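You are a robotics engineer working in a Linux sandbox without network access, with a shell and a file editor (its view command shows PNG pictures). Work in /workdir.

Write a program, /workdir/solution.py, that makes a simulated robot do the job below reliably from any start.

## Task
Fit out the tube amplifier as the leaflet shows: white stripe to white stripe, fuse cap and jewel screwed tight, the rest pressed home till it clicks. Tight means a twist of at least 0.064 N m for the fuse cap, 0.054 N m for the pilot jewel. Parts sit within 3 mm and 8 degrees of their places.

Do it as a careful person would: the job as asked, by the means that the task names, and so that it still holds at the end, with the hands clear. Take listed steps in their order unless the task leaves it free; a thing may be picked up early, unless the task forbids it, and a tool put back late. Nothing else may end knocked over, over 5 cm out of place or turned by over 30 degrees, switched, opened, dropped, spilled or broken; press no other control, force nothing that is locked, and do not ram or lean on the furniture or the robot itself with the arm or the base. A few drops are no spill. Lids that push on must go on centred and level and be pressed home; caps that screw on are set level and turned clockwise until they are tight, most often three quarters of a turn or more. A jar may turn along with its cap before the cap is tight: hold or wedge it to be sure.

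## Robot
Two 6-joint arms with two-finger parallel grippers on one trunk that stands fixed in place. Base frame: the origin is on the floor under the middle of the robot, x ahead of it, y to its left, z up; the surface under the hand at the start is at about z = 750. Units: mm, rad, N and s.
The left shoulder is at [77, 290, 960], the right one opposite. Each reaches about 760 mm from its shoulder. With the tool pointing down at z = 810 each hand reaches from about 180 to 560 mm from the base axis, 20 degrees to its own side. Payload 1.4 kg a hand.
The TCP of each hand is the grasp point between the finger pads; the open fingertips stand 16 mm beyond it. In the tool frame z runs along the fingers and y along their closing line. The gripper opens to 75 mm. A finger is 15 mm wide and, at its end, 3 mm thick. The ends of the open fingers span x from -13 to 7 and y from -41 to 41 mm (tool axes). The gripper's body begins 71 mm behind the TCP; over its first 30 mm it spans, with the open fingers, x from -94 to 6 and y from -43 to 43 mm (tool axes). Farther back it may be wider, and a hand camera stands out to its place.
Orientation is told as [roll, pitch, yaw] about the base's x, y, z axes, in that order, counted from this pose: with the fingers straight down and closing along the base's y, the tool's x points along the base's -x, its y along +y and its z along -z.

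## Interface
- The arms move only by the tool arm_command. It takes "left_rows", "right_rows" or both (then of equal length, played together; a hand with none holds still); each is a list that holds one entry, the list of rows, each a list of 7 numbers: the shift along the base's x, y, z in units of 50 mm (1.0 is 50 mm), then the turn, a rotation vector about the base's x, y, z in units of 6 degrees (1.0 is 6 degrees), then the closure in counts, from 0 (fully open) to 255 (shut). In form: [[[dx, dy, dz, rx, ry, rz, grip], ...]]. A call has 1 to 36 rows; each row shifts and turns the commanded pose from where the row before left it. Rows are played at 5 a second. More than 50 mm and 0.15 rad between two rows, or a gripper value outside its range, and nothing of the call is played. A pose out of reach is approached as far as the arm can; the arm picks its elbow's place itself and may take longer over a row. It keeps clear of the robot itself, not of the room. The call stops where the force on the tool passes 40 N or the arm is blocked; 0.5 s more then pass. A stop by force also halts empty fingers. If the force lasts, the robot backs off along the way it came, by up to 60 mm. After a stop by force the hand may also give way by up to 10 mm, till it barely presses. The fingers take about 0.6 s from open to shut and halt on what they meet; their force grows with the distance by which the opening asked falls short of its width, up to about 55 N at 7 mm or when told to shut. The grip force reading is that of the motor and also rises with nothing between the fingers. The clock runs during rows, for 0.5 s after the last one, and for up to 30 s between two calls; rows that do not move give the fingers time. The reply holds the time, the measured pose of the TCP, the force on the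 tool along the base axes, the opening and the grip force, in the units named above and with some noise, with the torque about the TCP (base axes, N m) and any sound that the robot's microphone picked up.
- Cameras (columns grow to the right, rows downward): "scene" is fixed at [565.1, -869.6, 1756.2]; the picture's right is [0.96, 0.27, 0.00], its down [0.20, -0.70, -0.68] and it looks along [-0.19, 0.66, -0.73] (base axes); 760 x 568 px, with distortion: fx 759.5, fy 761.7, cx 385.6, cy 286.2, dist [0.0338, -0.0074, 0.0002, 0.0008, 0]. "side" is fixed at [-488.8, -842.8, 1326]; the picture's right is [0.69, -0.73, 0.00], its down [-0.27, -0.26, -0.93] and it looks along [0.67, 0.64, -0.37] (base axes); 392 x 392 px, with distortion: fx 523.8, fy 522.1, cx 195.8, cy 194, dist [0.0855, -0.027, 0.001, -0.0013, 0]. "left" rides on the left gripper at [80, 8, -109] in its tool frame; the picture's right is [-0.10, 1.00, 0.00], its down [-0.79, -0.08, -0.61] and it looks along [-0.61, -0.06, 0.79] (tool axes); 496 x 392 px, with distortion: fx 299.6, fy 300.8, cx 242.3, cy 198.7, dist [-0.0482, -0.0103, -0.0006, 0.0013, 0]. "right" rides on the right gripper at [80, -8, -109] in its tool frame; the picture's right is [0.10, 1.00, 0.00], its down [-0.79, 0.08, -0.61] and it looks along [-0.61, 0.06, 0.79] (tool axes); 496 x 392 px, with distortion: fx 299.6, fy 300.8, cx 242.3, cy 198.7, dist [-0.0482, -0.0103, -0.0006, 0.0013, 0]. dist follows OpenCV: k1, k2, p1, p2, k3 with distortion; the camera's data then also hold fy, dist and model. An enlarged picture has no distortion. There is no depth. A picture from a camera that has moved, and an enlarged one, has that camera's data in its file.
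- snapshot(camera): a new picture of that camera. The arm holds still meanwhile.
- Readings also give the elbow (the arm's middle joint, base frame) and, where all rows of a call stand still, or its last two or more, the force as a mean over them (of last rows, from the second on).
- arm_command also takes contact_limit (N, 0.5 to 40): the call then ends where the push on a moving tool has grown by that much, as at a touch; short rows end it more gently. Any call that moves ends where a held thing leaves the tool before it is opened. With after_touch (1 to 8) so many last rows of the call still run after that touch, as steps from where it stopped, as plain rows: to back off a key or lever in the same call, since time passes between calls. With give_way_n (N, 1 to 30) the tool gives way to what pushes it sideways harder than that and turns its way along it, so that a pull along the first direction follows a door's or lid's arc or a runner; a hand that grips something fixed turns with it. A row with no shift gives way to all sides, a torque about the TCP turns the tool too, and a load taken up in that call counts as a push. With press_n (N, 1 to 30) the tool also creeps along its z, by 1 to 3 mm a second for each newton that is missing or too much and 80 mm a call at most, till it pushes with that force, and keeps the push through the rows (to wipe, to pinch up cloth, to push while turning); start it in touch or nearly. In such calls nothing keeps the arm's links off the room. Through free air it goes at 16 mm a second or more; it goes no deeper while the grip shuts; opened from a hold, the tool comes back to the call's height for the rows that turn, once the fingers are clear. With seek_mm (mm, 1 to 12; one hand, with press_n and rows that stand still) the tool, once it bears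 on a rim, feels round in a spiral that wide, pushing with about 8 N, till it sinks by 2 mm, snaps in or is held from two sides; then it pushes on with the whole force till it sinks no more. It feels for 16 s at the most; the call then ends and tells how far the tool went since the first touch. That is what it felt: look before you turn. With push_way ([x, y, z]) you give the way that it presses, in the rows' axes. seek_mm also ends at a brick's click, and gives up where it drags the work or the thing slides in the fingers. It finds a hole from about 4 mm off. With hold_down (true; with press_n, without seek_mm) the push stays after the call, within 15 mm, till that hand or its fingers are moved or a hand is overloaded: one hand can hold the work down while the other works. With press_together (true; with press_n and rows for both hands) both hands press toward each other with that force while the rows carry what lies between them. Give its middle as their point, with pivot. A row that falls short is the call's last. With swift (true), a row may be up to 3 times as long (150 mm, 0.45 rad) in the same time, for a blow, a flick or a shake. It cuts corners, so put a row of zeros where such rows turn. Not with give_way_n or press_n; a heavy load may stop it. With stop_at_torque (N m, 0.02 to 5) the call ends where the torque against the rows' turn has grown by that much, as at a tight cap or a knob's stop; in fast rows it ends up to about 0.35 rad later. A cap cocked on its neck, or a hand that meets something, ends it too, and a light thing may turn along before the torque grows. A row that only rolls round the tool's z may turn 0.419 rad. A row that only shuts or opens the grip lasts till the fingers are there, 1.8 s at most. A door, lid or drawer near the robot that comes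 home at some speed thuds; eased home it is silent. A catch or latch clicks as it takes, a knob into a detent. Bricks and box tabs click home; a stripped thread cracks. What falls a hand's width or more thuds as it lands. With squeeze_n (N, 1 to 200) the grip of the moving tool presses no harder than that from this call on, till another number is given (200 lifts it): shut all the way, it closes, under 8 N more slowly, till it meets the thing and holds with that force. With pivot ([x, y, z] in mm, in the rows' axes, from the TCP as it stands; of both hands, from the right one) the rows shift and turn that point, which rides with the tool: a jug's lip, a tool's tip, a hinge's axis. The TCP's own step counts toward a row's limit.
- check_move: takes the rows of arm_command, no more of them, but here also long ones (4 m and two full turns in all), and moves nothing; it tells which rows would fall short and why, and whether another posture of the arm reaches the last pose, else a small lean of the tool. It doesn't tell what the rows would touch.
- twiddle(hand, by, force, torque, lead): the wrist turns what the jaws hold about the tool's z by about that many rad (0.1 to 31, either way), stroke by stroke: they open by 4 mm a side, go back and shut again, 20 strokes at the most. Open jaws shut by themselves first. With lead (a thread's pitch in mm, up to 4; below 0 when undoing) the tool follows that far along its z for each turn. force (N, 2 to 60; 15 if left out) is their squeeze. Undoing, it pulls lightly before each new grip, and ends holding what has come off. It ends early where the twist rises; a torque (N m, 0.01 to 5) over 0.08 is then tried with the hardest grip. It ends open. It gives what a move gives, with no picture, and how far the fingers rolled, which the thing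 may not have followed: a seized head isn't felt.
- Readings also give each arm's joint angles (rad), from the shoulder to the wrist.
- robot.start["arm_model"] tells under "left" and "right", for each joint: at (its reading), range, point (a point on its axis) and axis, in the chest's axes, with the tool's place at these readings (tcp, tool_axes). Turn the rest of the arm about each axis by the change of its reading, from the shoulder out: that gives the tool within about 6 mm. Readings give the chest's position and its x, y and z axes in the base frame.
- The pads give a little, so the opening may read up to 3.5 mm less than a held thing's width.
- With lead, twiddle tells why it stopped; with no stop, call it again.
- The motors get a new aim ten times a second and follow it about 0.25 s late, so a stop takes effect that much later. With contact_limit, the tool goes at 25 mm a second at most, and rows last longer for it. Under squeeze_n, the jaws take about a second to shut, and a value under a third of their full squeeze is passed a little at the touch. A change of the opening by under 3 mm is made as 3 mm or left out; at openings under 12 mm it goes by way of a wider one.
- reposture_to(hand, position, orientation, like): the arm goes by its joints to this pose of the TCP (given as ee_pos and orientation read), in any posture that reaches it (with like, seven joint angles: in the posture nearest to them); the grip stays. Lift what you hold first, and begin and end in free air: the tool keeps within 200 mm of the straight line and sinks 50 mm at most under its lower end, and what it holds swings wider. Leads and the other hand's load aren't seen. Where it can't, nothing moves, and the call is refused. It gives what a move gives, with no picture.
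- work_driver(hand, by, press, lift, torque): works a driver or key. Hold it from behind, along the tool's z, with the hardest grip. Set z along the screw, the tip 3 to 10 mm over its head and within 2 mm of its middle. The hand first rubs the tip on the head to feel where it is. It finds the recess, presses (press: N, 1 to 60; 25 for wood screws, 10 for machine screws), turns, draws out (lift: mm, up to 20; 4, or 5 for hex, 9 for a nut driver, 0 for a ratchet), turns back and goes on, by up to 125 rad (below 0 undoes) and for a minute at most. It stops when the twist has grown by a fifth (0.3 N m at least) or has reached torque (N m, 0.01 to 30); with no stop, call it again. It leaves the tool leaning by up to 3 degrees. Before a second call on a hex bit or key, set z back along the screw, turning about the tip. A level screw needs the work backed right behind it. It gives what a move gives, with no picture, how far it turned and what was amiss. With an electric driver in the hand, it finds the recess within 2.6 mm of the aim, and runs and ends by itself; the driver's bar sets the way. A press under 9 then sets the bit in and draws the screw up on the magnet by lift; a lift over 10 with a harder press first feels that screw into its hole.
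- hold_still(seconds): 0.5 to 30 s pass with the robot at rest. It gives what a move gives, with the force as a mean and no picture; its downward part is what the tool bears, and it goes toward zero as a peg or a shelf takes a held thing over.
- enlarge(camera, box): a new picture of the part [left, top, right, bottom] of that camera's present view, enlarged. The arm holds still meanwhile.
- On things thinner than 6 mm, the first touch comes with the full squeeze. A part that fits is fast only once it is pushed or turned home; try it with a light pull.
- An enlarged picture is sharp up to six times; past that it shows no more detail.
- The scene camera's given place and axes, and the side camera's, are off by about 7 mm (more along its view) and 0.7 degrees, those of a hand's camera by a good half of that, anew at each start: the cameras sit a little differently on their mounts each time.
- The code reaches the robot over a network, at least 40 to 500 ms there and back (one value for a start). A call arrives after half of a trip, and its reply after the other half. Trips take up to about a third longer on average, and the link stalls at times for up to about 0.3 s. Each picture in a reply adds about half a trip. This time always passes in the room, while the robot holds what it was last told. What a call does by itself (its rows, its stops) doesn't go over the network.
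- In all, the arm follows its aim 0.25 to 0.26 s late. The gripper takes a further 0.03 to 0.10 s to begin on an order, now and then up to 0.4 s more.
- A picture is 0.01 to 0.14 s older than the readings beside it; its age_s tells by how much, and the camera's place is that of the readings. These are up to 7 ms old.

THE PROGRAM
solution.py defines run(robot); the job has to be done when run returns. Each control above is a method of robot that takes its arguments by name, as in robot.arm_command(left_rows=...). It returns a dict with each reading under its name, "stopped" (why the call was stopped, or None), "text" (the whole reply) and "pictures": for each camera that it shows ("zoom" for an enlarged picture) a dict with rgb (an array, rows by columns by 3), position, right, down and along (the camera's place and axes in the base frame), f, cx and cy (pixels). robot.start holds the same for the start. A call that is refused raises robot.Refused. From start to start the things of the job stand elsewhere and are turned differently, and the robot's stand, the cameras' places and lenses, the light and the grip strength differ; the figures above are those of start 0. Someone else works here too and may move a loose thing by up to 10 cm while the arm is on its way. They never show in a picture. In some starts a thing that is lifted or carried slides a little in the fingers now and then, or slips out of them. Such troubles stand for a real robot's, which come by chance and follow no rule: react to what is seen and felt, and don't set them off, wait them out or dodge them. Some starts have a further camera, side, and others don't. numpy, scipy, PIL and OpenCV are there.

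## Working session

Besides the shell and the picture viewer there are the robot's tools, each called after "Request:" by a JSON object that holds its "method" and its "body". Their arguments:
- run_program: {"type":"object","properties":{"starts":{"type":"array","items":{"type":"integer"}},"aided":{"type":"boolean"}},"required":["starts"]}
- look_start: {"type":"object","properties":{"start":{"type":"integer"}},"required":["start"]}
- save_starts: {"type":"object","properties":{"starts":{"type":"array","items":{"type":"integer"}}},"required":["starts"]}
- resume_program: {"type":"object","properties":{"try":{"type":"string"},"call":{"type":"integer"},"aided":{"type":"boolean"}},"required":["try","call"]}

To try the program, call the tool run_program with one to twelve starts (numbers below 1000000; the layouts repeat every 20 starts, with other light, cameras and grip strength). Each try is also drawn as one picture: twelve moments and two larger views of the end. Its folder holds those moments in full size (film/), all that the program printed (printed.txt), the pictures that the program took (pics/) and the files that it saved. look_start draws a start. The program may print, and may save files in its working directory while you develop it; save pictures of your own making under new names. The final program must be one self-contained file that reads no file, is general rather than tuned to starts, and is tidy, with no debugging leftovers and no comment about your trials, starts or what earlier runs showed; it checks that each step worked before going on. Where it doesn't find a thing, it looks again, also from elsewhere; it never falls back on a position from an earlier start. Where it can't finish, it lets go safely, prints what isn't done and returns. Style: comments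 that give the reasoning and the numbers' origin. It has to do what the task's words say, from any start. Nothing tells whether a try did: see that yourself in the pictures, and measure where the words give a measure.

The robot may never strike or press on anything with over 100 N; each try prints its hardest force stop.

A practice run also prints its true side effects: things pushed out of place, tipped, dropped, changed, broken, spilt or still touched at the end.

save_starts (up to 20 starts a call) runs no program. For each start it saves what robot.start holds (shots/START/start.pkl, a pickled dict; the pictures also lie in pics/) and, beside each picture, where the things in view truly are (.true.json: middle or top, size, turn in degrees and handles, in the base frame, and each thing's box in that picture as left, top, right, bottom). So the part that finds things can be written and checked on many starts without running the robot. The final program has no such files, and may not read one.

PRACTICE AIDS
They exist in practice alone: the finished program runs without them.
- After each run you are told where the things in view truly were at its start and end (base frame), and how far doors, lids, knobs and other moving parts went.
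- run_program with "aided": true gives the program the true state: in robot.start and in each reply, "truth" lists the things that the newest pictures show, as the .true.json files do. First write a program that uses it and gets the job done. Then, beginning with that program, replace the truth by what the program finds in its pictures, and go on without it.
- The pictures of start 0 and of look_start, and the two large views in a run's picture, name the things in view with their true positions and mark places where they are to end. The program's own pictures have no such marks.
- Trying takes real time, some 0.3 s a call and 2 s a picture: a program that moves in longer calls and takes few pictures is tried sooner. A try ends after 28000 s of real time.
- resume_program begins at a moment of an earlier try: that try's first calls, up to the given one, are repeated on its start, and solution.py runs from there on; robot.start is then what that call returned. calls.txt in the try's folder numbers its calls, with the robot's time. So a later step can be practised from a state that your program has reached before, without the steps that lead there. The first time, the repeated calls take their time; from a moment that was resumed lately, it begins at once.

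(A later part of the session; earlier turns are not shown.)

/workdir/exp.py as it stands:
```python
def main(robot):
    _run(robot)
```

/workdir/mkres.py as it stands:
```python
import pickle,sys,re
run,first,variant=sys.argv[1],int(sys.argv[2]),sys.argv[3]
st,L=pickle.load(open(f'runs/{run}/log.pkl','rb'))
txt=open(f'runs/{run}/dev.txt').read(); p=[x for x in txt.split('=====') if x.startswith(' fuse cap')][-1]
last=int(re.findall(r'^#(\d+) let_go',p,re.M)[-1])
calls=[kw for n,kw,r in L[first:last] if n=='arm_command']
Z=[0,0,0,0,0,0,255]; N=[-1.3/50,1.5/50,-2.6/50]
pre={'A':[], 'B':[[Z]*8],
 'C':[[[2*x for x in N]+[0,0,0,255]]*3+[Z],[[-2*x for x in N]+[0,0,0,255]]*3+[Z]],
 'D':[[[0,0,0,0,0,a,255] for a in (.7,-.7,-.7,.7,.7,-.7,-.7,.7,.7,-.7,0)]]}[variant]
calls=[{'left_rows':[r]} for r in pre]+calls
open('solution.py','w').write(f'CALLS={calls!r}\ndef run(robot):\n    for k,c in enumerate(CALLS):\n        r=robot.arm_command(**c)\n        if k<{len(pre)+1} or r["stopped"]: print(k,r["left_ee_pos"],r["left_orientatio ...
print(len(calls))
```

Request:
{"method": "resume_program", "body": {"try": "025_start80", "call": 185}}

```text
start 80: the program ran to its end; ended at 318 s after 34 calls; force stops 0; side effects: none; picture: runs/026_start80/film.png
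truly, at the start (base frame, mm): mains fuse middle [388.0, 195.0, 776.0], turned -90.0 degrees; fuse cap middle [328.0, 195.0, 770.0], turned -90.0 degrees; pilot jewel middle [328.0, 257.0, 770.0], turned -90.0 degrees; amplifier knob middle [328.0, -235.0, 768.0], turned -90.0 degrees; amplifier knob middle [328.0, -297.0, 768.0], turned -90.0 degrees; amplifier knob middle [328.0, -359.0, 768.0], turned -90.0 degrees; preamp tube middle [392.0, -235.0, 788.0], turned -90.0 degrees; preamp tube middle [392.0, -297.0, 788.0], turned -90.0 degrees; preamp tube middle [392.0, -359.0, 788.0], turned -90.0 degrees; tube shield middle [456.0, -235.0, 791.0], turned -90.0 degrees; tube shield middle [456.0, -297.0, 791.0], turned -90.0 degrees; tube shield middle [456.0, -359.0, 791.0], turned -90.0 degrees; rectifier tube middle [454.0, 195.0, 810.0], turned -90.0 degrees; power tube middle [454.0, 257.0, 806.0], turned -90.0 degrees; power tube middle [454.0, 319.0, 806.0], turned -90.0 degrees; filter can middle [388.0, 319.0, 800.0], turned -90.0 degrees
truly, at the end (base frame, mm): mains fuse middle [345.0, 60.0, 821.0], turned -91.0 degrees; fuse cap middle [344.0, 60.0, 831.0], turned -114.0 degrees; pilot jewel middle [328.0, 257.0, 770.0], turned -90.0 degrees; amplifier knob middle [328.0, -235.0, 768.0], turned -90.0 degrees; amplifier knob middle [328.0, -297.0, 768.0], turned -90.0 degrees; amplifier knob middle [328.0, -359.0, 768.0], turned -90.0 degrees; preamp tube middle [392.0, -235.0, 788.0], turned -90.0 degrees; preamp tube middle [392.0, -297.0, 788.0], turned -90.0 degrees; preamp tube middle [392.0, -359.0, 788.0], turned -90.0 degrees; tube shield middle [456.0, -235.0, 791.0], turned -90.0 degrees; tube shield middle [456.0, -297.0, 791.0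], turned -90.0 degrees; tube shield middle [456.0, -359.0, 791.0], turned -90.0 degrees; rectifier tube middle [454.0, 195.0, 810.0], turned -90.0 degrees; power tube middle [454.0, 257.0, 806.0], turned -90.0 degrees; power tube middle [454.0, 319.0, 806.0], turned -90.0 degrees; filter can middle [388.0, 319.0, 800.0], turned -90.0 degrees
0 [340.7, 51.1, 844.7] [0.021, -0.037, -1.796] [0.9, -3.1, 1.5] [0.12, 0.13, 0.04] None 
26 [340.1, 52.5, 844.5] [-0.009, -0.035, -1.021] [0.0, 0.4, 0.0] [0.09, 0.05, -0.03] None stopped in row 17 (l
30 [344.8, 53.1, 845.8] [-0.03, 0.018, 1.073] [0.1, -0.3, 0.4] [-0.13, -0.38, -0.02] None stopped in row 2 (le
```

```bash
cd /workdir && python3 mkres.py 025_start80 185 C
```

```text
36
```

Request:
{"method": "resume_program", "body": {"try": "025_start80", "call": 185}}

```text
start 80: the program ran to its end; ended at 324 s after 36 calls; force stops 0; side effects: none; picture: runs/027_start80/film.png
truly, at the start (base frame, mm): mains fuse middle [388.0, 195.0, 776.0], turned -90.0 degrees; fuse cap middle [328.0, 195.0, 770.0], turned -90.0 degrees; pilot jewel middle [328.0, 257.0, 770.0], turned -90.0 degrees; amplifier knob middle [328.0, -235.0, 768.0], turned -90.0 degrees; amplifier knob middle [328.0, -297.0, 768.0], turned -90.0 degrees; amplifier knob middle [328.0, -359.0, 768.0], turned -90.0 degrees; preamp tube middle [392.0, -235.0, 788.0], turned -90.0 degrees; preamp tube middle [392.0, -297.0, 788.0], turned -90.0 degrees; preamp tube middle [392.0, -359.0, 788.0], turned -90.0 degrees; tube shield middle [456.0, -235.0, 791.0], turned -90.0 degrees; tube shield middle [456.0, -297.0, 791.0], turned -90.0 degrees; tube shield middle [456.0, -359.0, 791.0], turned -90.0 degrees; rectifier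 tube middle [454.0, 195.0, 810.0], turned -90.0 degrees; power tube middle [454.0, 257.0, 806.0], turned -90.0 degrees; power tube middle [454.0, 319.0, 806.0], turned -90.0 degrees; filter can middle [388.0, 319.0, 800.0], turned -90.0 degrees
truly, at the end (base frame, mm): fuse cap middle [344.0, 60.0, 831.0], turned -112.0 degrees; pilot jewel middle [328.0, 257.0, 770.0], turned -90.0 degrees; amplifier knob middle [328.0, -235.0, 768.0], turned -90.0 degrees; amplifier knob middle [328.0, -297.0, 768.0], turned -90.0 degrees; amplifier knob middle [328.0, -359.0, 768.0], turned -90.0 degrees; preamp tube middle [392.0, -235.0, 788.0], turned -90.0 degrees; preamp tube middle [392.0, -297.0, 788.0], turned -90.0 degrees; preamp tube middle [392.0, -359.0, 788.0], turned -90.0 degrees; tube shield middle [456.0, -235.0, 791.0], turned -90.0 degrees; tube shield middle [456.0, -297.0, 791.0], turned -90.0 degrees; tube shield middle [456.0, -359.0, 791.0], turned -90.0 degrees; rectifier tube middle [454.0, 195.0, 810.0], turned -90.0 degrees; power tube middle [454.0, 257.0, 806.0], turned -90.0 degrees; power tube middle [454.0, 319.0, 806.0], turned -90.0 degrees; filter can middle [388.0, 319.0, 800.0], turned -90.0 degrees; amplifier chassis middle [392.0, -20.0, 811.0], turned -90.0 degrees
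0 [344.5, 54.8, 843.9] [-0.073, 0.033, 1.096] [1.8, -1.9, 11.9] [0.34, 0.37, 0.01] None 
1 [343.8, 54.2, 844.4] [-0.043, 0.026, 1.094] [-1.7, 0.9, 2.4] [0.01, 0.35, -0.03] None 
2 [340.1, 50.8, 843.8] [0.019, -0.035, -1.789] [1.2, -1.4, 1.3] [-0.05, -0.01, 0.01] None 
28 [340.2, 52.3, 844.3] [-0.017, -0.033, -0.701] [-0.8, -0.3, -0.5] [0.07, 0.03, -0.08] None stopped in row 14 (l
32 [345.2, 54.5, 846.0] [-0.017, 0.026, 1.405] [0.6, -0.3, 1.5] [-0.04, -0.24, -0.05] None stopped in row 2 (le
```

```bash
cd /workdir && python3 mkres.py 025_start80 185 D
```

```text
35
```

Request:
{"method": "resume_program", "body": {"try": "025_start80", "call": 185}}

```text
start 80: the program ran to its end; ended at 322 s after 35 calls; force stops 0; side effects: none; picture: runs/028_start80/film.png
truly, at the start (base frame, mm): mains fuse middle [388.0, 195.0, 776.0], turned -90.0 degrees; fuse cap middle [328.0, 195.0, 770.0], turned -90.0 degrees; pilot jewel middle [328.0, 257.0, 770.0], turned -90.0 degrees; amplifier knob middle [328.0, -235.0, 768.0], turned -90.0 degrees; amplifier knob middle [328.0, -297.0, 768.0], turned -90.0 degrees; amplifier knob middle [328.0, -359.0, 768.0], turned -90.0 degrees; preamp tube middle [392.0, -235.0, 788.0], turned -90.0 degrees; preamp tube middle [392.0, -297.0, 788.0], turned -90.0 degrees; preamp tube middle [392.0, -359.0, 788.0], turned -90.0 degrees; tube shield middle [456.0, -235.0, 791.0], turned -90.0 degrees; tube shield middle [456.0, -297.0, 791.0], turned -90.0 degrees; tube shield middle [456.0, -359.0, 791.0], turned -90.0 degrees; rectifier tube middle [454.0, 195.0, 810.0], turned -90.0 degrees; power tube middle [454.0, 257.0, 806.0], turned -90.0 degrees; power tube middle [454.0, 319.0, 806.0],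 turned -90.0 degrees; filter can middle [388.0, 319.0, 800.0], turned -90.0 degrees
truly, at the end (base frame, mm): fuse cap middle [344.0, 60.0, 831.0], turned -113.0 degrees; pilot jewel middle [328.0, 257.0, 770.0], turned -90.0 degrees; amplifier knob middle [328.0, -235.0, 768.0], turned -90.0 degrees; amplifier knob middle [328.0, -297.0, 768.0], turned -90.0 degrees; amplifier knob middle [328.0, -359.0, 768.0], turned -90.0 degrees; preamp tube middle [392.0, -235.0, 788.0], turned -90.0 degrees; preamp tube middle [392.0, -297.0, 788.0], turned -90.0 degrees; preamp tube middle [392.0, -359.0, 788.0], turned -90.0 degrees; tube shield middle [456.0, -235.0, 791.0], turned -90.0 degrees; tube shield middle [456.0, -297.0, 791.0], turned -90.0 degrees; tube shield middle [456.0, -359.0, 791.0], turned -90.0 degrees; rectifier tube middle [454.0, 195.0, 810.0], turned -90.0 degrees; power tube middle [454.0, 257.0, 806.0], turned -90.0 degrees; power tube middle [454.0, 319.0, 806.0], turned -90.0 degrees; filter can middle [388.0, 319.0, 800.0], turned -90.0 degrees; amplifier chassis middle [392.0, -20.0, 811.0], turned -90.0 degrees
0 [344.7, 54.7, 844.8] [-0.037, 0.009, 1.094] [-3.0, 1.2, 3.9] [0.02, 0.01, 0.04] None 
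1 [340.4, 50.8, 844.7] [0.019, -0.04, -1.791] [0.6, -2.2, 2.2] [0.04, 0.03, 0.03] None 
27 [340.2, 51.9, 844.5] [-0.007, -0.039, -1.063] [0.0, 1.6, 0.1] [-0.02, 0.04, -0.08] None stopped in row 17 (l
31 [344.8, 53.5, 845.9] [-0.028, 0.01, 1.042] [1.4, -0.3, 1.6] [-0.07, -0.24, -0.05] None stopped in row 2 (le
```

```bash
cd /workdir && ls && ls src && cat build.sh && wc -l src/*
```

```text
ba0.py
build.sh
calls.py
dev.py
devlib.py
ds.py
exp.py
exp_bare.py
exp_chk.py
exp_entry.py
exp_parts.py
fing.py
fr2.py
fric.py
kin.py
lib.py
ln.sh
logs.py
mc.py
mkres.py
mont.py
off1.py
off2.py
ph.sh
pics
relook.py
replay.py
runs
rz.py
shots
shp.py
solution.py
src
st1.py
st2.py
st3.py
st4.py
st5.py
st6.py
st7.py
start0
stiff.py
stiff2.py
stiff3.py
sub.py
summ.py
survey.py
sv.py
t.py
t2.py
tmp
views.py
vw.py
1_geometry.py
2_model.py
3_vision.py
4_arm.py
5_bench.py
6_hand.py
7_find.py
8_job.py
9_run.py
#!/bin/bash
# ./build.sh exp.py -> dev build ; ./build.sh -> final build
cd /workdir
if [ -n "$1" ]; then cat src/*.py dev.py "$@" > solution.py; else cat src/*.py > solution.py; fi
python3 -c "import ast;ast.parse(open('/workdir/solution.py').read())"
   69 src/1_geometry.py
  228 src/2_model.py
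  161 src/3_vision.py
  100 src/4_arm.py
   96 src/5_bench.py
  204 src/6_hand.py
  143 src/7_find.py
  399 src/8_job.py
  127 src/9_run.py
 1527 total
```

```bash
cd /workdir && cat src/1_geometry.py src/2_model.py src/3_vision.py
```

```text
"""Fit out the Club 15 tube amplifier in the order of its leaflet."""
from dataclasses import dataclass, field, replace
from functools import cache, cached_property
from itertools import groupby

import cv2
import numpy as np
from scipy.ndimage import maximum_filter1d
from scipy.spatial.transform import Rotation

# ---------------------------------------------------------------------------------------------
# Poses are 4 x 4 matrices. A small change is six numbers: a shift (mm) and a turn (rad).
# ---------------------------------------------------------------------------------------------
UP = np.array([0.0, 0.0, 1.0])
FINGERS_DOWN = np.diag([-1.0, 1.0, -1.0])   # the tool's axes at roll, pitch and yaw zero
inv = np.linalg.inv
norm = np.linalg.norm


def turn(vector):
    return Rotation.from_rotvec(vector).as_matrix()


def pose(position=(0, 0, 0), axes=np.eye(3)):
    matrix = np.eye(4)
    matrix[:3, :3], matrix[:3, 3] = axes, position
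    return matrix


def moved(matrix, step):
    """The pose shifted, and turned about its own origin; the step is in the parent's axes."""
    return pose(matrix[:3, 3] + step[:3], turn(step[3:]) @ matrix[:3, :3])


def raised(matrix, height):
    return pose(height * UP) @ matrix


def change(start, end):
    """The step for which moved(start, step) is end."""
    spin = Rotation.from_matrix(end[:3, :3] @ start[:3, :3].T).as_rotvec()
    return np.r_[end[:3, 3] - start[:3, 3], spin]


def carry(matrix, points):
    return np.asarray(points, float) @ matrix[:3, :3].T + matrix[:3, 3]


def attitude(tilt, yaw):
    """The tool's axes with the fingers leaning forward by tilt and turned by yaw (degrees)."""
    return Rotation.from_euler("xyz", [0, -tilt, yaw], degrees=True).as_matrix() @ FINGERS_DOWN


def heading(tool):
    """The tool's yaw in degrees."""
    return np.degrees(np.arctan2(-tool[0, 1], tool[1, 1]))


def spread(shift, spin):
    """A covariance from standard deviations in mm and degrees (one number or three each)."""
    return np.diag(np.r_[np.broadcast_to(shift, 3), np.radians(np.broadcast_to(spin, 3))] ** 2)


def unit(vectors):
    return vectors / np.maximum(norm(vectors, axis=-1, keepdims=True), 1e-9)


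class Trouble(Exception):
    """A step did not work, and the reason."""


# ---------------------------------------------------------------------------------------------
# What the things look like, in mm, measured with the cameras. Only shapes stand here: where
# the chassis and the parts are is found anew in the pictures. The chassis frame has its origin
# under the middle of the chassis, x toward its back, y toward the fuse end and z up.
# ---------------------------------------------------------------------------------------------
@dataclass
class Shape:
    """A round thing that stands on z = 0."""
    drums: list                                  # (radius, foot, top): its solid body
    rims: list                                   # (radius, height): circles that show as edges
    walls: list = field(default_factory=list)    # (radius, foot, top): sides that show as edges
    glass: list = field(default_factory=list)    # drums that take up room but hide nothing
    mark: tuple = None                           # (x, z, 1) of a white stripe, (x, z, -1) of a pointer
    flutes: int = 0                              # so many hollows run down its side, one along x

    @property
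    def height(self):
        return max(top for _, _, top in self.drums + self.glass)

    @property
    def radius(self):
        return max(radius for radius, _, _ in self.drums + self.glass)

    def __add__(self, other):
        return Shape(self.drums + other.drums, self.rims + other.rims, self.walls + other.walls,
                     self.glass + other.glass, self.mark, self.flutes)


def post(radius, height, bore=None, mark=None):
    rims = [(radius, 0), (radius, height)] + ([(bore, height)] if bore else [])
    return Shape([(radius, 0, height)], rims, [(radius, 0, height)], mark=mark)


@dataclass(eq=False)
class Thing:
    shape: Shape
    pose: np.ndarray
    kind: "Kind" = None


DECK = 45.0                                      # the height of the chassis' top
OCTAL, NOVAL = post(16.85, 10, 10.4, (-13.6, 10, 1)), post(12.8, 14, 11.35)
FUSE_HOLDER, LAMP = post(7.4, 22, 3.7), post(5.0, 11)
SHAFT = Shape([(3, 0, 12), (6, 0, 2)], [(2.9, 11.6)], [(2.95, 2, 11.6)])
SOCKETS = {name: Thing(shape, pose((x, y, DECK))) for name, shape, x, y in (
    ("fuse holder", FUSE_HOLDER, -48, 80), ("pilot lamp", LAMP, -56, 26),
    ("volume", SHAFT, -54, -30), ("treble", SHAFT, -54, -82), ("bass", SHAFT, -54, -134),
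    ("V1", NOVAL, -8, -90), ("V2", NOVAL, -8, -30), ("V3", NOVAL, -8, 30),
    ("outer black socket", OCTAL, 44, -62), ("inner black socket", OCTAL, 44, 0),
    ("brown socket", OCTAL, 44, 62), ("blue socket", OCTAL, -26, 130))}
TABLE = -10.0                                    # chassis and parts stand on a board 10 mm thick
# The board, the chassis and its two transformers, as lowest and highest corner.
BLOCKS = np.array([[(-104, -374, TABLE), (104, 374, 0)],
                   [(-75, -170, 0), (75, 170, DECK)],
                   [(6, 96, DECK), (68, 162, 106)],
                   [(13, -160, DECK), (66, -108, 92)]], float)
DECK_CORNERS = [(-74.8, -169.7, DECK), (74.7, -169.7, DECK), (74.7, 169.6, DECK), (-74.8, 169.6, DECK)]
BOARD_CORNERS = [(-104.3, -374.2, 0), (104, -374.2, 0), (104, 374.2, 0), (-104.3, 374.2, 0)]


@dataclass(eq=False)
class Kind:
    """A kind of part and how it is handled. Heights on the chassis are those of its foot."""
    name: str
    shape: Shape
    ring: Shape                # the wooden ring that it stands in on the board, if any
    tips: float                # how far above its foot the fingertips end
    mouth: float               # its height over the deck when it meets its socket's rim
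    seat: float                # its height over the deck when it is home
    paint: list                # (radius, height, lightness, redness): circles of a telling colour
    fixing: str = "click"      # "click", "thread" or "loose"
    own_paint: list = None     # its own colours, where the telling one is that of its ring

    @cached_property
    def bare(self):
        """The same part out of its ring, as after a slip."""
        return replace(self, ring=None, paint=self.own_paint or self.paint)

    @property
    def standing(self):
        return self.shape + self.ring if self.ring else self.shape

    @property
    def from_afar(self):
        """Flutes don't show at a distance; the rims then look round, at their mean radius."""
        scale = 0.955 if self.shape.flutes else 1
        return replace(self.standing, flutes=0, rims=[(scale * radius, z) for radius, z in self.standing.rims])


def octal(radius, drums, rims, walls=(), glass=()):
    """A part on an eight-pin base of this radius."""
    return Shape([(radius, 10, 28), *drums], [(radius, 10), (radius, 28), *rims],
                 [(radius, 10, 28), *walls], [(10, 0, 10), *glass], (-radius - 0.2, 19, 1))


# Of the glass tubes, the mica discs inside show best. Colours are logarithms of ratios, counted
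# from the board's grey, so that they hold in any light.
FUSE = Kind("fuse", Shape([(3.15, 0, 32)], [(3.15, 0.3), (3.15, 6.8), (3.15, 25.6), (3.15, 32.1)],
                          [(3.1, 0, 6.5), (2.95, 7, 25), (3.1, 25.5, 32)]),
            post(10, 12.7), 24, 22, 1.3, [(8, 12.7, 0.5, 0.55)], "loose", [(1.5, 32, 0.5, 0.05)])
FUSE_CAP = Kind("fuse cap", Shape([(11.7, 0, 20.2), (10.7, 0, 21.3)], [(11.7, 0.5), (11.65, 20.2), (10.7, 21.4)],
                                  [(11.8, 0, 20)]), None, 7, 22, 15.7, [(9.5, 21.3, -0.8, 0.1)], "thread")
JEWEL = Kind("jewel", Shape([(9.3, 0, 13.8), (8.3, 0, 15), (6, 15, 19)], [(9.5, 0.2), (9.3, 13.8), (8.3, 15.2)],
                            [(9.5, 0, 14)]), None, 4, 11, 0.2, [(3, 19, -0.2, 1.6)], "thread")
KNOB = Kind("knob", Shape([(10.4, 0, 16.8), (9.35, 0, 17.8)], [(11.2, 0.6), (11.2, 16.8), (10.05, 17.8)],
                          [(11.2, 0.6, 16.8)], [(11, 0, 17.8)], (6.5, 17.8, -1), 8),
            None, 4, 12, 2.4, [(6, 17.8, 0.9, 0.1)])
PREAMP = Kind("preamp tube", Shape([(9.2, 13.8, 50)], [(10.45, 5.7), (9.25, 13.8), (9.3, 36.5)],
                                   [(10.9, 6, 45)], [(10.9, 0, 57)]),
              post(16, 12.8), 28, 9, 2.7, [(14, 12.8, 0.45, 0.55)], own_paint=[(5, 52, 0.5, 0.05)])
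SHIELD = Kind("shield", Shape([(14.7, 0, 62.2), (13.6, 0, 63.2)], [(14.8, 0), (14.7, 62.2), (13.6, 63.2), (6, 63.2)],
                              [(14.75, 0, 62)]), None, 36, 14, 0.7, [(10, 63.2, 0.5, 0.1), (3, 63.2, -1.1, 0.2)])
POWER = Kind("power tube", octal(16, [(11.9, 35.5, 84)], [(12.8, 35.2), (12, 70.8)], glass=[(15, 28, 92)]),
             post(17, 10), 50, 10, 0.3, [(16, 19, -1.1, 0.15)])
RECTIFIER = Kind("rectifier", octal(16, [(11.8, 37.5, 92)], [(11.9, 37.4), (11.85, 79.9)], glass=[(19.5, 28, 100)]),
                 post(17, 10), 55, 10, 0.3, [(16, 19, -1.1, 0.8)])
CAN = Kind("filter can", octal(17.45, [(17.7, 28, 77), (15.9, 77, 80)], [(17.75, 77), (15.95, 80)], [(17.7, 28, 77)]),
           post(17, 10), 50, 10, 0.3, [(17.7, 45, 0.15, -0.7)])

LEAFLET = [(FUSE, "fuse holder"), (FUSE_CAP, "fuse holder"), (JEWEL, "pilot lamp"),
           (KNOB, "volume"), (KNOB, "treble"), (KNOB, "bass"),
           (PREAMP, "V1"), (PREAMP, "V2"), (PREAMP, "V3"), (SHIELD, "V1"), (SHIELD, "V2"), (SHIELD, "V3"),
           (POWER, "outer black socket"), (POWER, "inner black socket"),
           (CAN, "blue socket"), (RECTIFIER, "brown socket")]

# One finger in the tool frame, y counted outward from its pad: its slanted far edge and the
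# outer side of its straight near edge. These two lines are its outline for the hand camera.
FINGER_FAR = np.array([(5, -0.3, 16), (-5.15, -0.3, 16), (-19.9, 0, 0), (-39.8, 1.5, -22), (-50.5, 2.3, -33)])
FINGER_NEAR = np.array([(6, 3, 15), (6.2, 4.7, 5), (5.5, 7.4, -8), (6.3, 13.4, -25), (5.7, 21.1, -42)])
FINGER_ROOT = np.array([(6, 29, -58), (6, 0, -58), (-94, 2, -58)])
TIP = 16.0                                       # the fingertips' reach beyond the TCP


def outward(angle):
    return np.stack([np.cos(angle), np.sin(angle), 0 * angle], -1)


def circle(radius, height):
    """Points on a level circle, and the circle's direction at each."""
    out = outward(np.linspace(0, 2 * np.pi, int(np.clip(4 * radius, 16, 40)), endpoint=False))
    return radius * out + height * UP, np.cross(UP, out)


def line(corners, pitch):
    """Points along a chain of straight lines, and the direction at each."""
    points, ways = [], []
    for start, end in zip(np.array(corners[:-1], float), np.array(corners[1:], float)):
        count = max(2, int(norm(end - start) / pitch))
        points.append(start + np.outer((np.arange(count) + 0.5) / count, end - start))
        ways.append(np.tile(unit(end - start), (count, 1)))
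    return np.vstack(points), np.vstack(ways)


def fluted(radius, height, flutes):
    """Points along a fluted rim, whose hollows go in by 9 % of the radius."""
    corners = np.arange(2 * flutes + 1)
    radii = radius * np.where(corners % 2, 1, 0.91)
    return line(radii[:, None] * outward(corners * np.pi / flutes) + height * UP, 2)


def joined(edges):
    return tuple(np.vstack([np.zeros((0, 3))] + [edge[k] for edge in edges]) for k in (0, 1))


def outline(thing, eye):
    """The edges that a round thing could show to an eye, hidden ones included."""
    flutes = thing.shape.flutes
    edges = [fluted(*rim, flutes) if flutes else circle(*rim) for rim in thing.shape.rims]
    x, y, _ = carry(inv(thing.pose), eye)
    for radius, foot, top in thing.shape.walls:
        if np.hypot(x, y) > 2.5 * radius:        # from right above, a wall has no outline
            for side in (1, -1):
                angle = np.arctan2(y, x) + side * np.arccos(radius / np.hypot(x, y))
                if flutes:                       # the outline is the nearest ridge
                    angle = (np.floor(angle * flutes / (2 * np.pi)) + 0.5) * 2 * np.pi / flutes
                rim = radius * outward(angle)
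                edges.append(line([rim + foot * UP, rim + top * UP], 2.5))
    points, ways = joined(edges)
    return carry(thing.pose, points), ways @ thing.pose[:3, :3].T


def hidden(points, eye, things, blocks=()):
    """Which points lie behind one of the things or blocks. Solids count 0.3 mm smaller, so
    that they don't hide their own edges."""
    covered = np.zeros(len(points), bool)
    for thing in things:
        back = inv(thing.pose)
        start = carry(back, points)
        ray = carry(back, eye) - start + 1e-9
        square, along = (ray[:, :2] ** 2).sum(1), (start[:, :2] * ray[:, :2]).sum(1)
        for radius, foot, top in thing.shape.drums:
            root = along ** 2 - square * ((start[:, :2] ** 2).sum(1) - (radius - 0.3) ** 2)
            half = np.sqrt(np.maximum(root, 0))
            ends = (np.array([[foot + 0.3], [top - 0.3]]) - start[:, 2]) / ray[:, 2]
            enter = np.maximum.reduce([(-along - half) / square, ends.min(0), 0 * half])
            leave = np.minimum.reduce([(-along + half) / square, ends.max(0), 0 * half + 1])
            covered |= leave > enter
    for low, high in blocks:
        ends = (np.array([low + 0.4, high - 0.4])[:, None] - points) / (eye - points + 1e-9)
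        covered |= ends.max(0).min(1) > np.maximum(ends.min(0).max(1), 0)
    return covered


def fingers(points, opening):
    """A finger's points placed on both fingers."""
    return [(points + (0, opening / 2, 0)) * (1, side, 1) for side in (1, -1)]


def gripper(opening):
    """Points on the surface of the gripper and its camera, in the tool frame."""
    levels = np.arange(TIP, -59, -4)
    far = np.interp(-levels, (-16, 0, 22, 35, 58), (-5, -20, -40, -58, -86))
    thick = np.interp(-levels, (-16, 8, 25, 58), (3, 7.4, 13.4, 29))
    finger = joined([line([(6, 0, z), (6, y, z), (x, 2, z), (6, 0, z)], 5) for x, y, z in zip(far, thick, levels)])[0]
    wide = max(43, opening / 2 + 29)
    body = [line([(6, wide, z), (-94, wide, z), (-94, -wide, z), (6, -wide, z), (6, wide, z)], 10)[0]
            for z in (-60, -80, -100)]
    camera = np.array(np.meshgrid(*[(-25, -8, 8, 25)] * 3)).reshape(3, -1).T + (80, 0, -115)
    return np.vstack([*fingers(finger, opening), *body, camera])


def surface(thing, lower=0):
    """Points on the surface of a round thing, as if it were some mm lower."""
    return carry(thing.pose, np.vstack([circle(radius, height - lower)[0]
                                        for radius, foot, top in thing.shape.drums + thing.shape.glass
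                                        for height in np.linspace(foot, top, 2 + int((top - foot) / 15))]))


# ---------------------------------------------------------------------------------------------
# Fitting a model's edges to pictures
# ---------------------------------------------------------------------------------------------
class Picture:
    BINS = 8                                     # directions that edges are sorted into

    def __init__(self, shot):
        self.rgb = shot["rgb"].astype(np.float32)
        # The square root evens out the contrast of edges in light and in shadow.
        self.tone = cv2.GaussianBlur(np.sqrt(self.rgb + 4), (0, 0), 0.7)
        self.focal = np.array([shot["f"], shot.get("fy", shot["f"])])
        self.centre = np.array([shot["cx"], shot["cy"]])
        self.dist = shot.get("dist", np.zeros(5))
        self.size = np.array(self.rgb.shape[1::-1])
        axes = Rotation.from_matrix(np.array([shot["right"], shot["down"], shot["along"]]).T)
        self.told = pose(shot["position"], axes.as_matrix())
        self.covered = np.zeros(self.rgb.shape[:2], np.uint8)    # by the gripper
        self._distances = None

    def project(self, points):
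        """Pixels of points given in the camera's frame."""
        depth = np.maximum(points[..., 2], 5.0)
        x, y = points[..., 0] / depth, points[..., 1] / depth
        square = np.minimum(x * x + y * y, 1.5)  # farther out, the lens formula folds back
        k1, k2, p1, p2, k3 = self.dist
        radial = 1 + square * (k1 + square * (k2 + square * k3))
        bent = np.stack([x * radial + 2 * p1 * x * y + p2 * (square + 2 * x * x),
                         y * radial + p1 * (square + 2 * y * y) + 2 * p2 * x * y], -1)
        return bent * self.focal + self.centre

    def cover(self, points):
        """Marks the hull of these points, and 2 mm around it, as hidden by the gripper."""
        hull = cv2.convexHull(np.rint(self.project(points)).astype(np.int32))
        cv2.fillConvexPoly(self.covered, hull, 1)
        cv2.polylines(self.covered, [hull], True, 1, int(4 * self.focal[0] / points[:, 2].max()))

    def shows(self, pixels, border=4):
        return ((pixels >= border) & (pixels < self.size - border - 1)).all(-1)

    def clear(self, pixels):
        return self.shows(pixels) & (self.at(self.covered, pixels) == 0)

    def at(self, layer, pixels):
        index = np.clip(np.rint(pixels).astype(int), 0, self.size - 1)
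        return layer[index[..., 1], index[..., 0]]

    def edge_distance(self, pixels, ways):
        """How far each pixel is from an edge that runs its way."""
        if self._distances is None:
            slopes = [cv2.Sobel(self.tone, cv2.CV_32F, dx, 1 - dx) for dx in (1, 0)]
            best = np.hypot(*slopes).argmax(2)[..., None]
            dx, dy = (np.take_along_axis(slope, best, 2)[..., 0] for slope in slopes)
            edges = cv2.Canny((100 * dx).astype(np.int16), (100 * dy).astype(np.int16),
                              120, 240, L2gradient=True) > 0
            runs = np.arctan2(dx, -dy) * self.BINS / np.pi
            self._distances = np.stack([cv2.distanceTransform(
                (~edges | (abs((runs - k + 4) % self.BINS - 4) > 1)).astype(np.uint8), cv2.DIST_L2, 3)
                for k in range(self.BINS)], -1)
        bins = np.rint(np.arctan2(ways[..., 1], ways[..., 0]) * self.BINS / np.pi).astype(int) % self.BINS
        index = np.clip(np.rint(pixels).astype(int), 0, self.size - 1)
        return np.where(self.shows(pixels), self._distances[index[..., 1], index[..., 0], bins], 99)

    def edge_across(self, pixels, normals, reach):
        """The offset along each normal to the likeliest edge within reach, and its contrast."""
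        steps = np.arange(-reach - 1, reach + 1.01, 0.5)
        profile = 0
        for beside in (-1, 0, 1):
            spots = (pixels + beside * normals[:, ::-1] * (1, -1))[:, None] + steps[:, None] * normals[:, None]
            profile = profile + cv2.remap(self.tone, spots.astype(np.float32), None, cv2.INTER_CUBIC,
                                          borderMode=cv2.BORDER_REPLICATE) / 3
        slope = norm(profile[:, 2:] - profile[:, :-2], axis=2)
        before, here, after, steps = slope[:, :-2], slope[:, 1:-1], slope[:, 2:], steps[2:-2]
        merit = np.where((here > before) & (here >= after), np.minimum(here, 2.0), 0)
        merit *= np.exp(-0.5 * (steps / (0.6 * reach)) ** 2)
        best = np.arange(len(pixels)), merit.argmax(1)
        bend = np.minimum(before[best] - 2 * here[best] + after[best], -1e-6)
        offset = steps[best[1]] + np.clip(0.25 * (before[best] - after[best]) / bend, -0.5, 0.5)
        return offset, np.where(merit[best] > 0, here[best], 0)


@dataclass
class Fit:
    step: np.ndarray           # how the model has to be moved from the guess
    information: np.ndarray    # the inverse covariance that the pictures alone give
    share: float               # the part of the model's edges that the pictures confirm
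    count: int                 # how many points of its edges were in view


def mismatch(picture, placings, points, ways, limit):
    """For each placing of the model in the camera's frame, how far its edges lie from those in
    the picture: 0 on them, 1 at the limit (pixels) or farther."""
    axes, origins = placings[:, :3, :3].transpose(0, 2, 1), placings[:, None, :3, 3]
    pixels = picture.project(points @ axes + origins)
    ahead = picture.project((points + ways) @ axes + origins)
    return np.minimum(picture.edge_distance(pixels, ahead - pixels) / limit, 1).mean(1)


def search(views, guess, covariance):
    """A coarse step for the model. Steps are drawn from what is known of it, and the drawing
    narrows round by round to those that match best."""
    draw = np.random.default_rng(0).multivariate_normal
    mean, width, weight = np.zeros(6), 1.5 * covariance, inv(covariance)
    for limit in (12, 10, 8, 6, 5, 4, 3, 3):
        steps = draw(mean, width, 500, check_valid="ignore")
        placings = np.tile(np.eye(4), (len(steps), 1, 1))
        placings[:, :3, :3], placings[:, :3, 3] = turn(steps[:, 3:]), steps[:, :3]
        cost = 0.002 * ((steps @ weight) * steps).sum(1)
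        for picture, points, ways in views:
            thin = slice(None, None, 1 + len(points) // 200)
            cost += mismatch(picture, guess @ placings, points[thin], ways[thin], limit) / len(views)
        best = steps[np.argsort(cost)[:30]]
        mean, width = best[:10].mean(0), 1.3 * np.cov(best.T) + 0.15 * width
    return mean


def refine(views, guess, covariance, step, reaches):
    """Gauss-Newton steps that pull the model's edges onto those of the pictures."""
    weight = inv(covariance)
    for reach in reaches:
        information, pull, confirmed = np.zeros((6, 6)), np.zeros(6), []
        for picture, points, ways in views:
            arms = points @ turn(step[3:]).T
            spots = arms + step[:3]
            pixels = picture.project(carry(guess, spots))
            slopes = np.stack([picture.project(carry(guess, spots + 0.1 * axis)) - pixels
                               for axis in np.eye(3)], -1) / 0.1
            normals = unit(np.einsum("nij,nj->ni", slopes, ways @ turn(step[3:]).T))[:, ::-1] * (1, -1)
            offset, contrast = picture.edge_across(pixels, normals, reach)
            across = np.einsum("ni,nij->nj", normals, slopes)
            jacobian = np.c_[across, np.cross(arms, across)]
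            # Contrast under 0.25 is grain. Edges far from the model's are other things'.
            trust = np.clip((contrast - 0.25) / 0.6, 0, 1) / (1 + (offset / (0.3 * reach)) ** 2)
            information += jacobian.T @ (trust[:, None] * jacobian)
            pull += jacobian.T @ (trust * offset)
            confirmed += list((contrast > 0.35) & (abs(offset) < 1.0))
        step = step + np.linalg.solve(information + weight, pull - weight @ step)
    return Fit(step, information, float(np.mean(confirmed)), len(confirmed))


def fit(edges_in_view, guess, covariance, coarse=True):
    """Fits a model whose frame is guessed to lie at `guess` in the camera's.

    edges_in_view(placing) lists (picture, points, directions) for a placing of the model. The
    fit starts from the guess and from the coarse search's result, and the better one stands.
    """
    def views_at(step):
        return [view for view in edges_in_view(guess @ moved(np.eye(4), step)) if len(view[1]) >= 6]

    best = Fit(np.zeros(6), np.zeros((6, 6)), 0.0, 0)
    views = views_at(best.step)
    if not views:
        return best
    for step in [best.step] + ([search(views, guess, covariance)] if coarse else []):
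        rough = refine(views, guess, covariance, step, (6, 5, 4, 3, 3))
        fine_views = views_at(rough.step)
        if fine_views:
            result = refine(fine_views, guess, covariance, rough.step, (3, 2.5, 2, 2, 2))
            best = max(best, result, key=lambda found: found.share)
    return best
```

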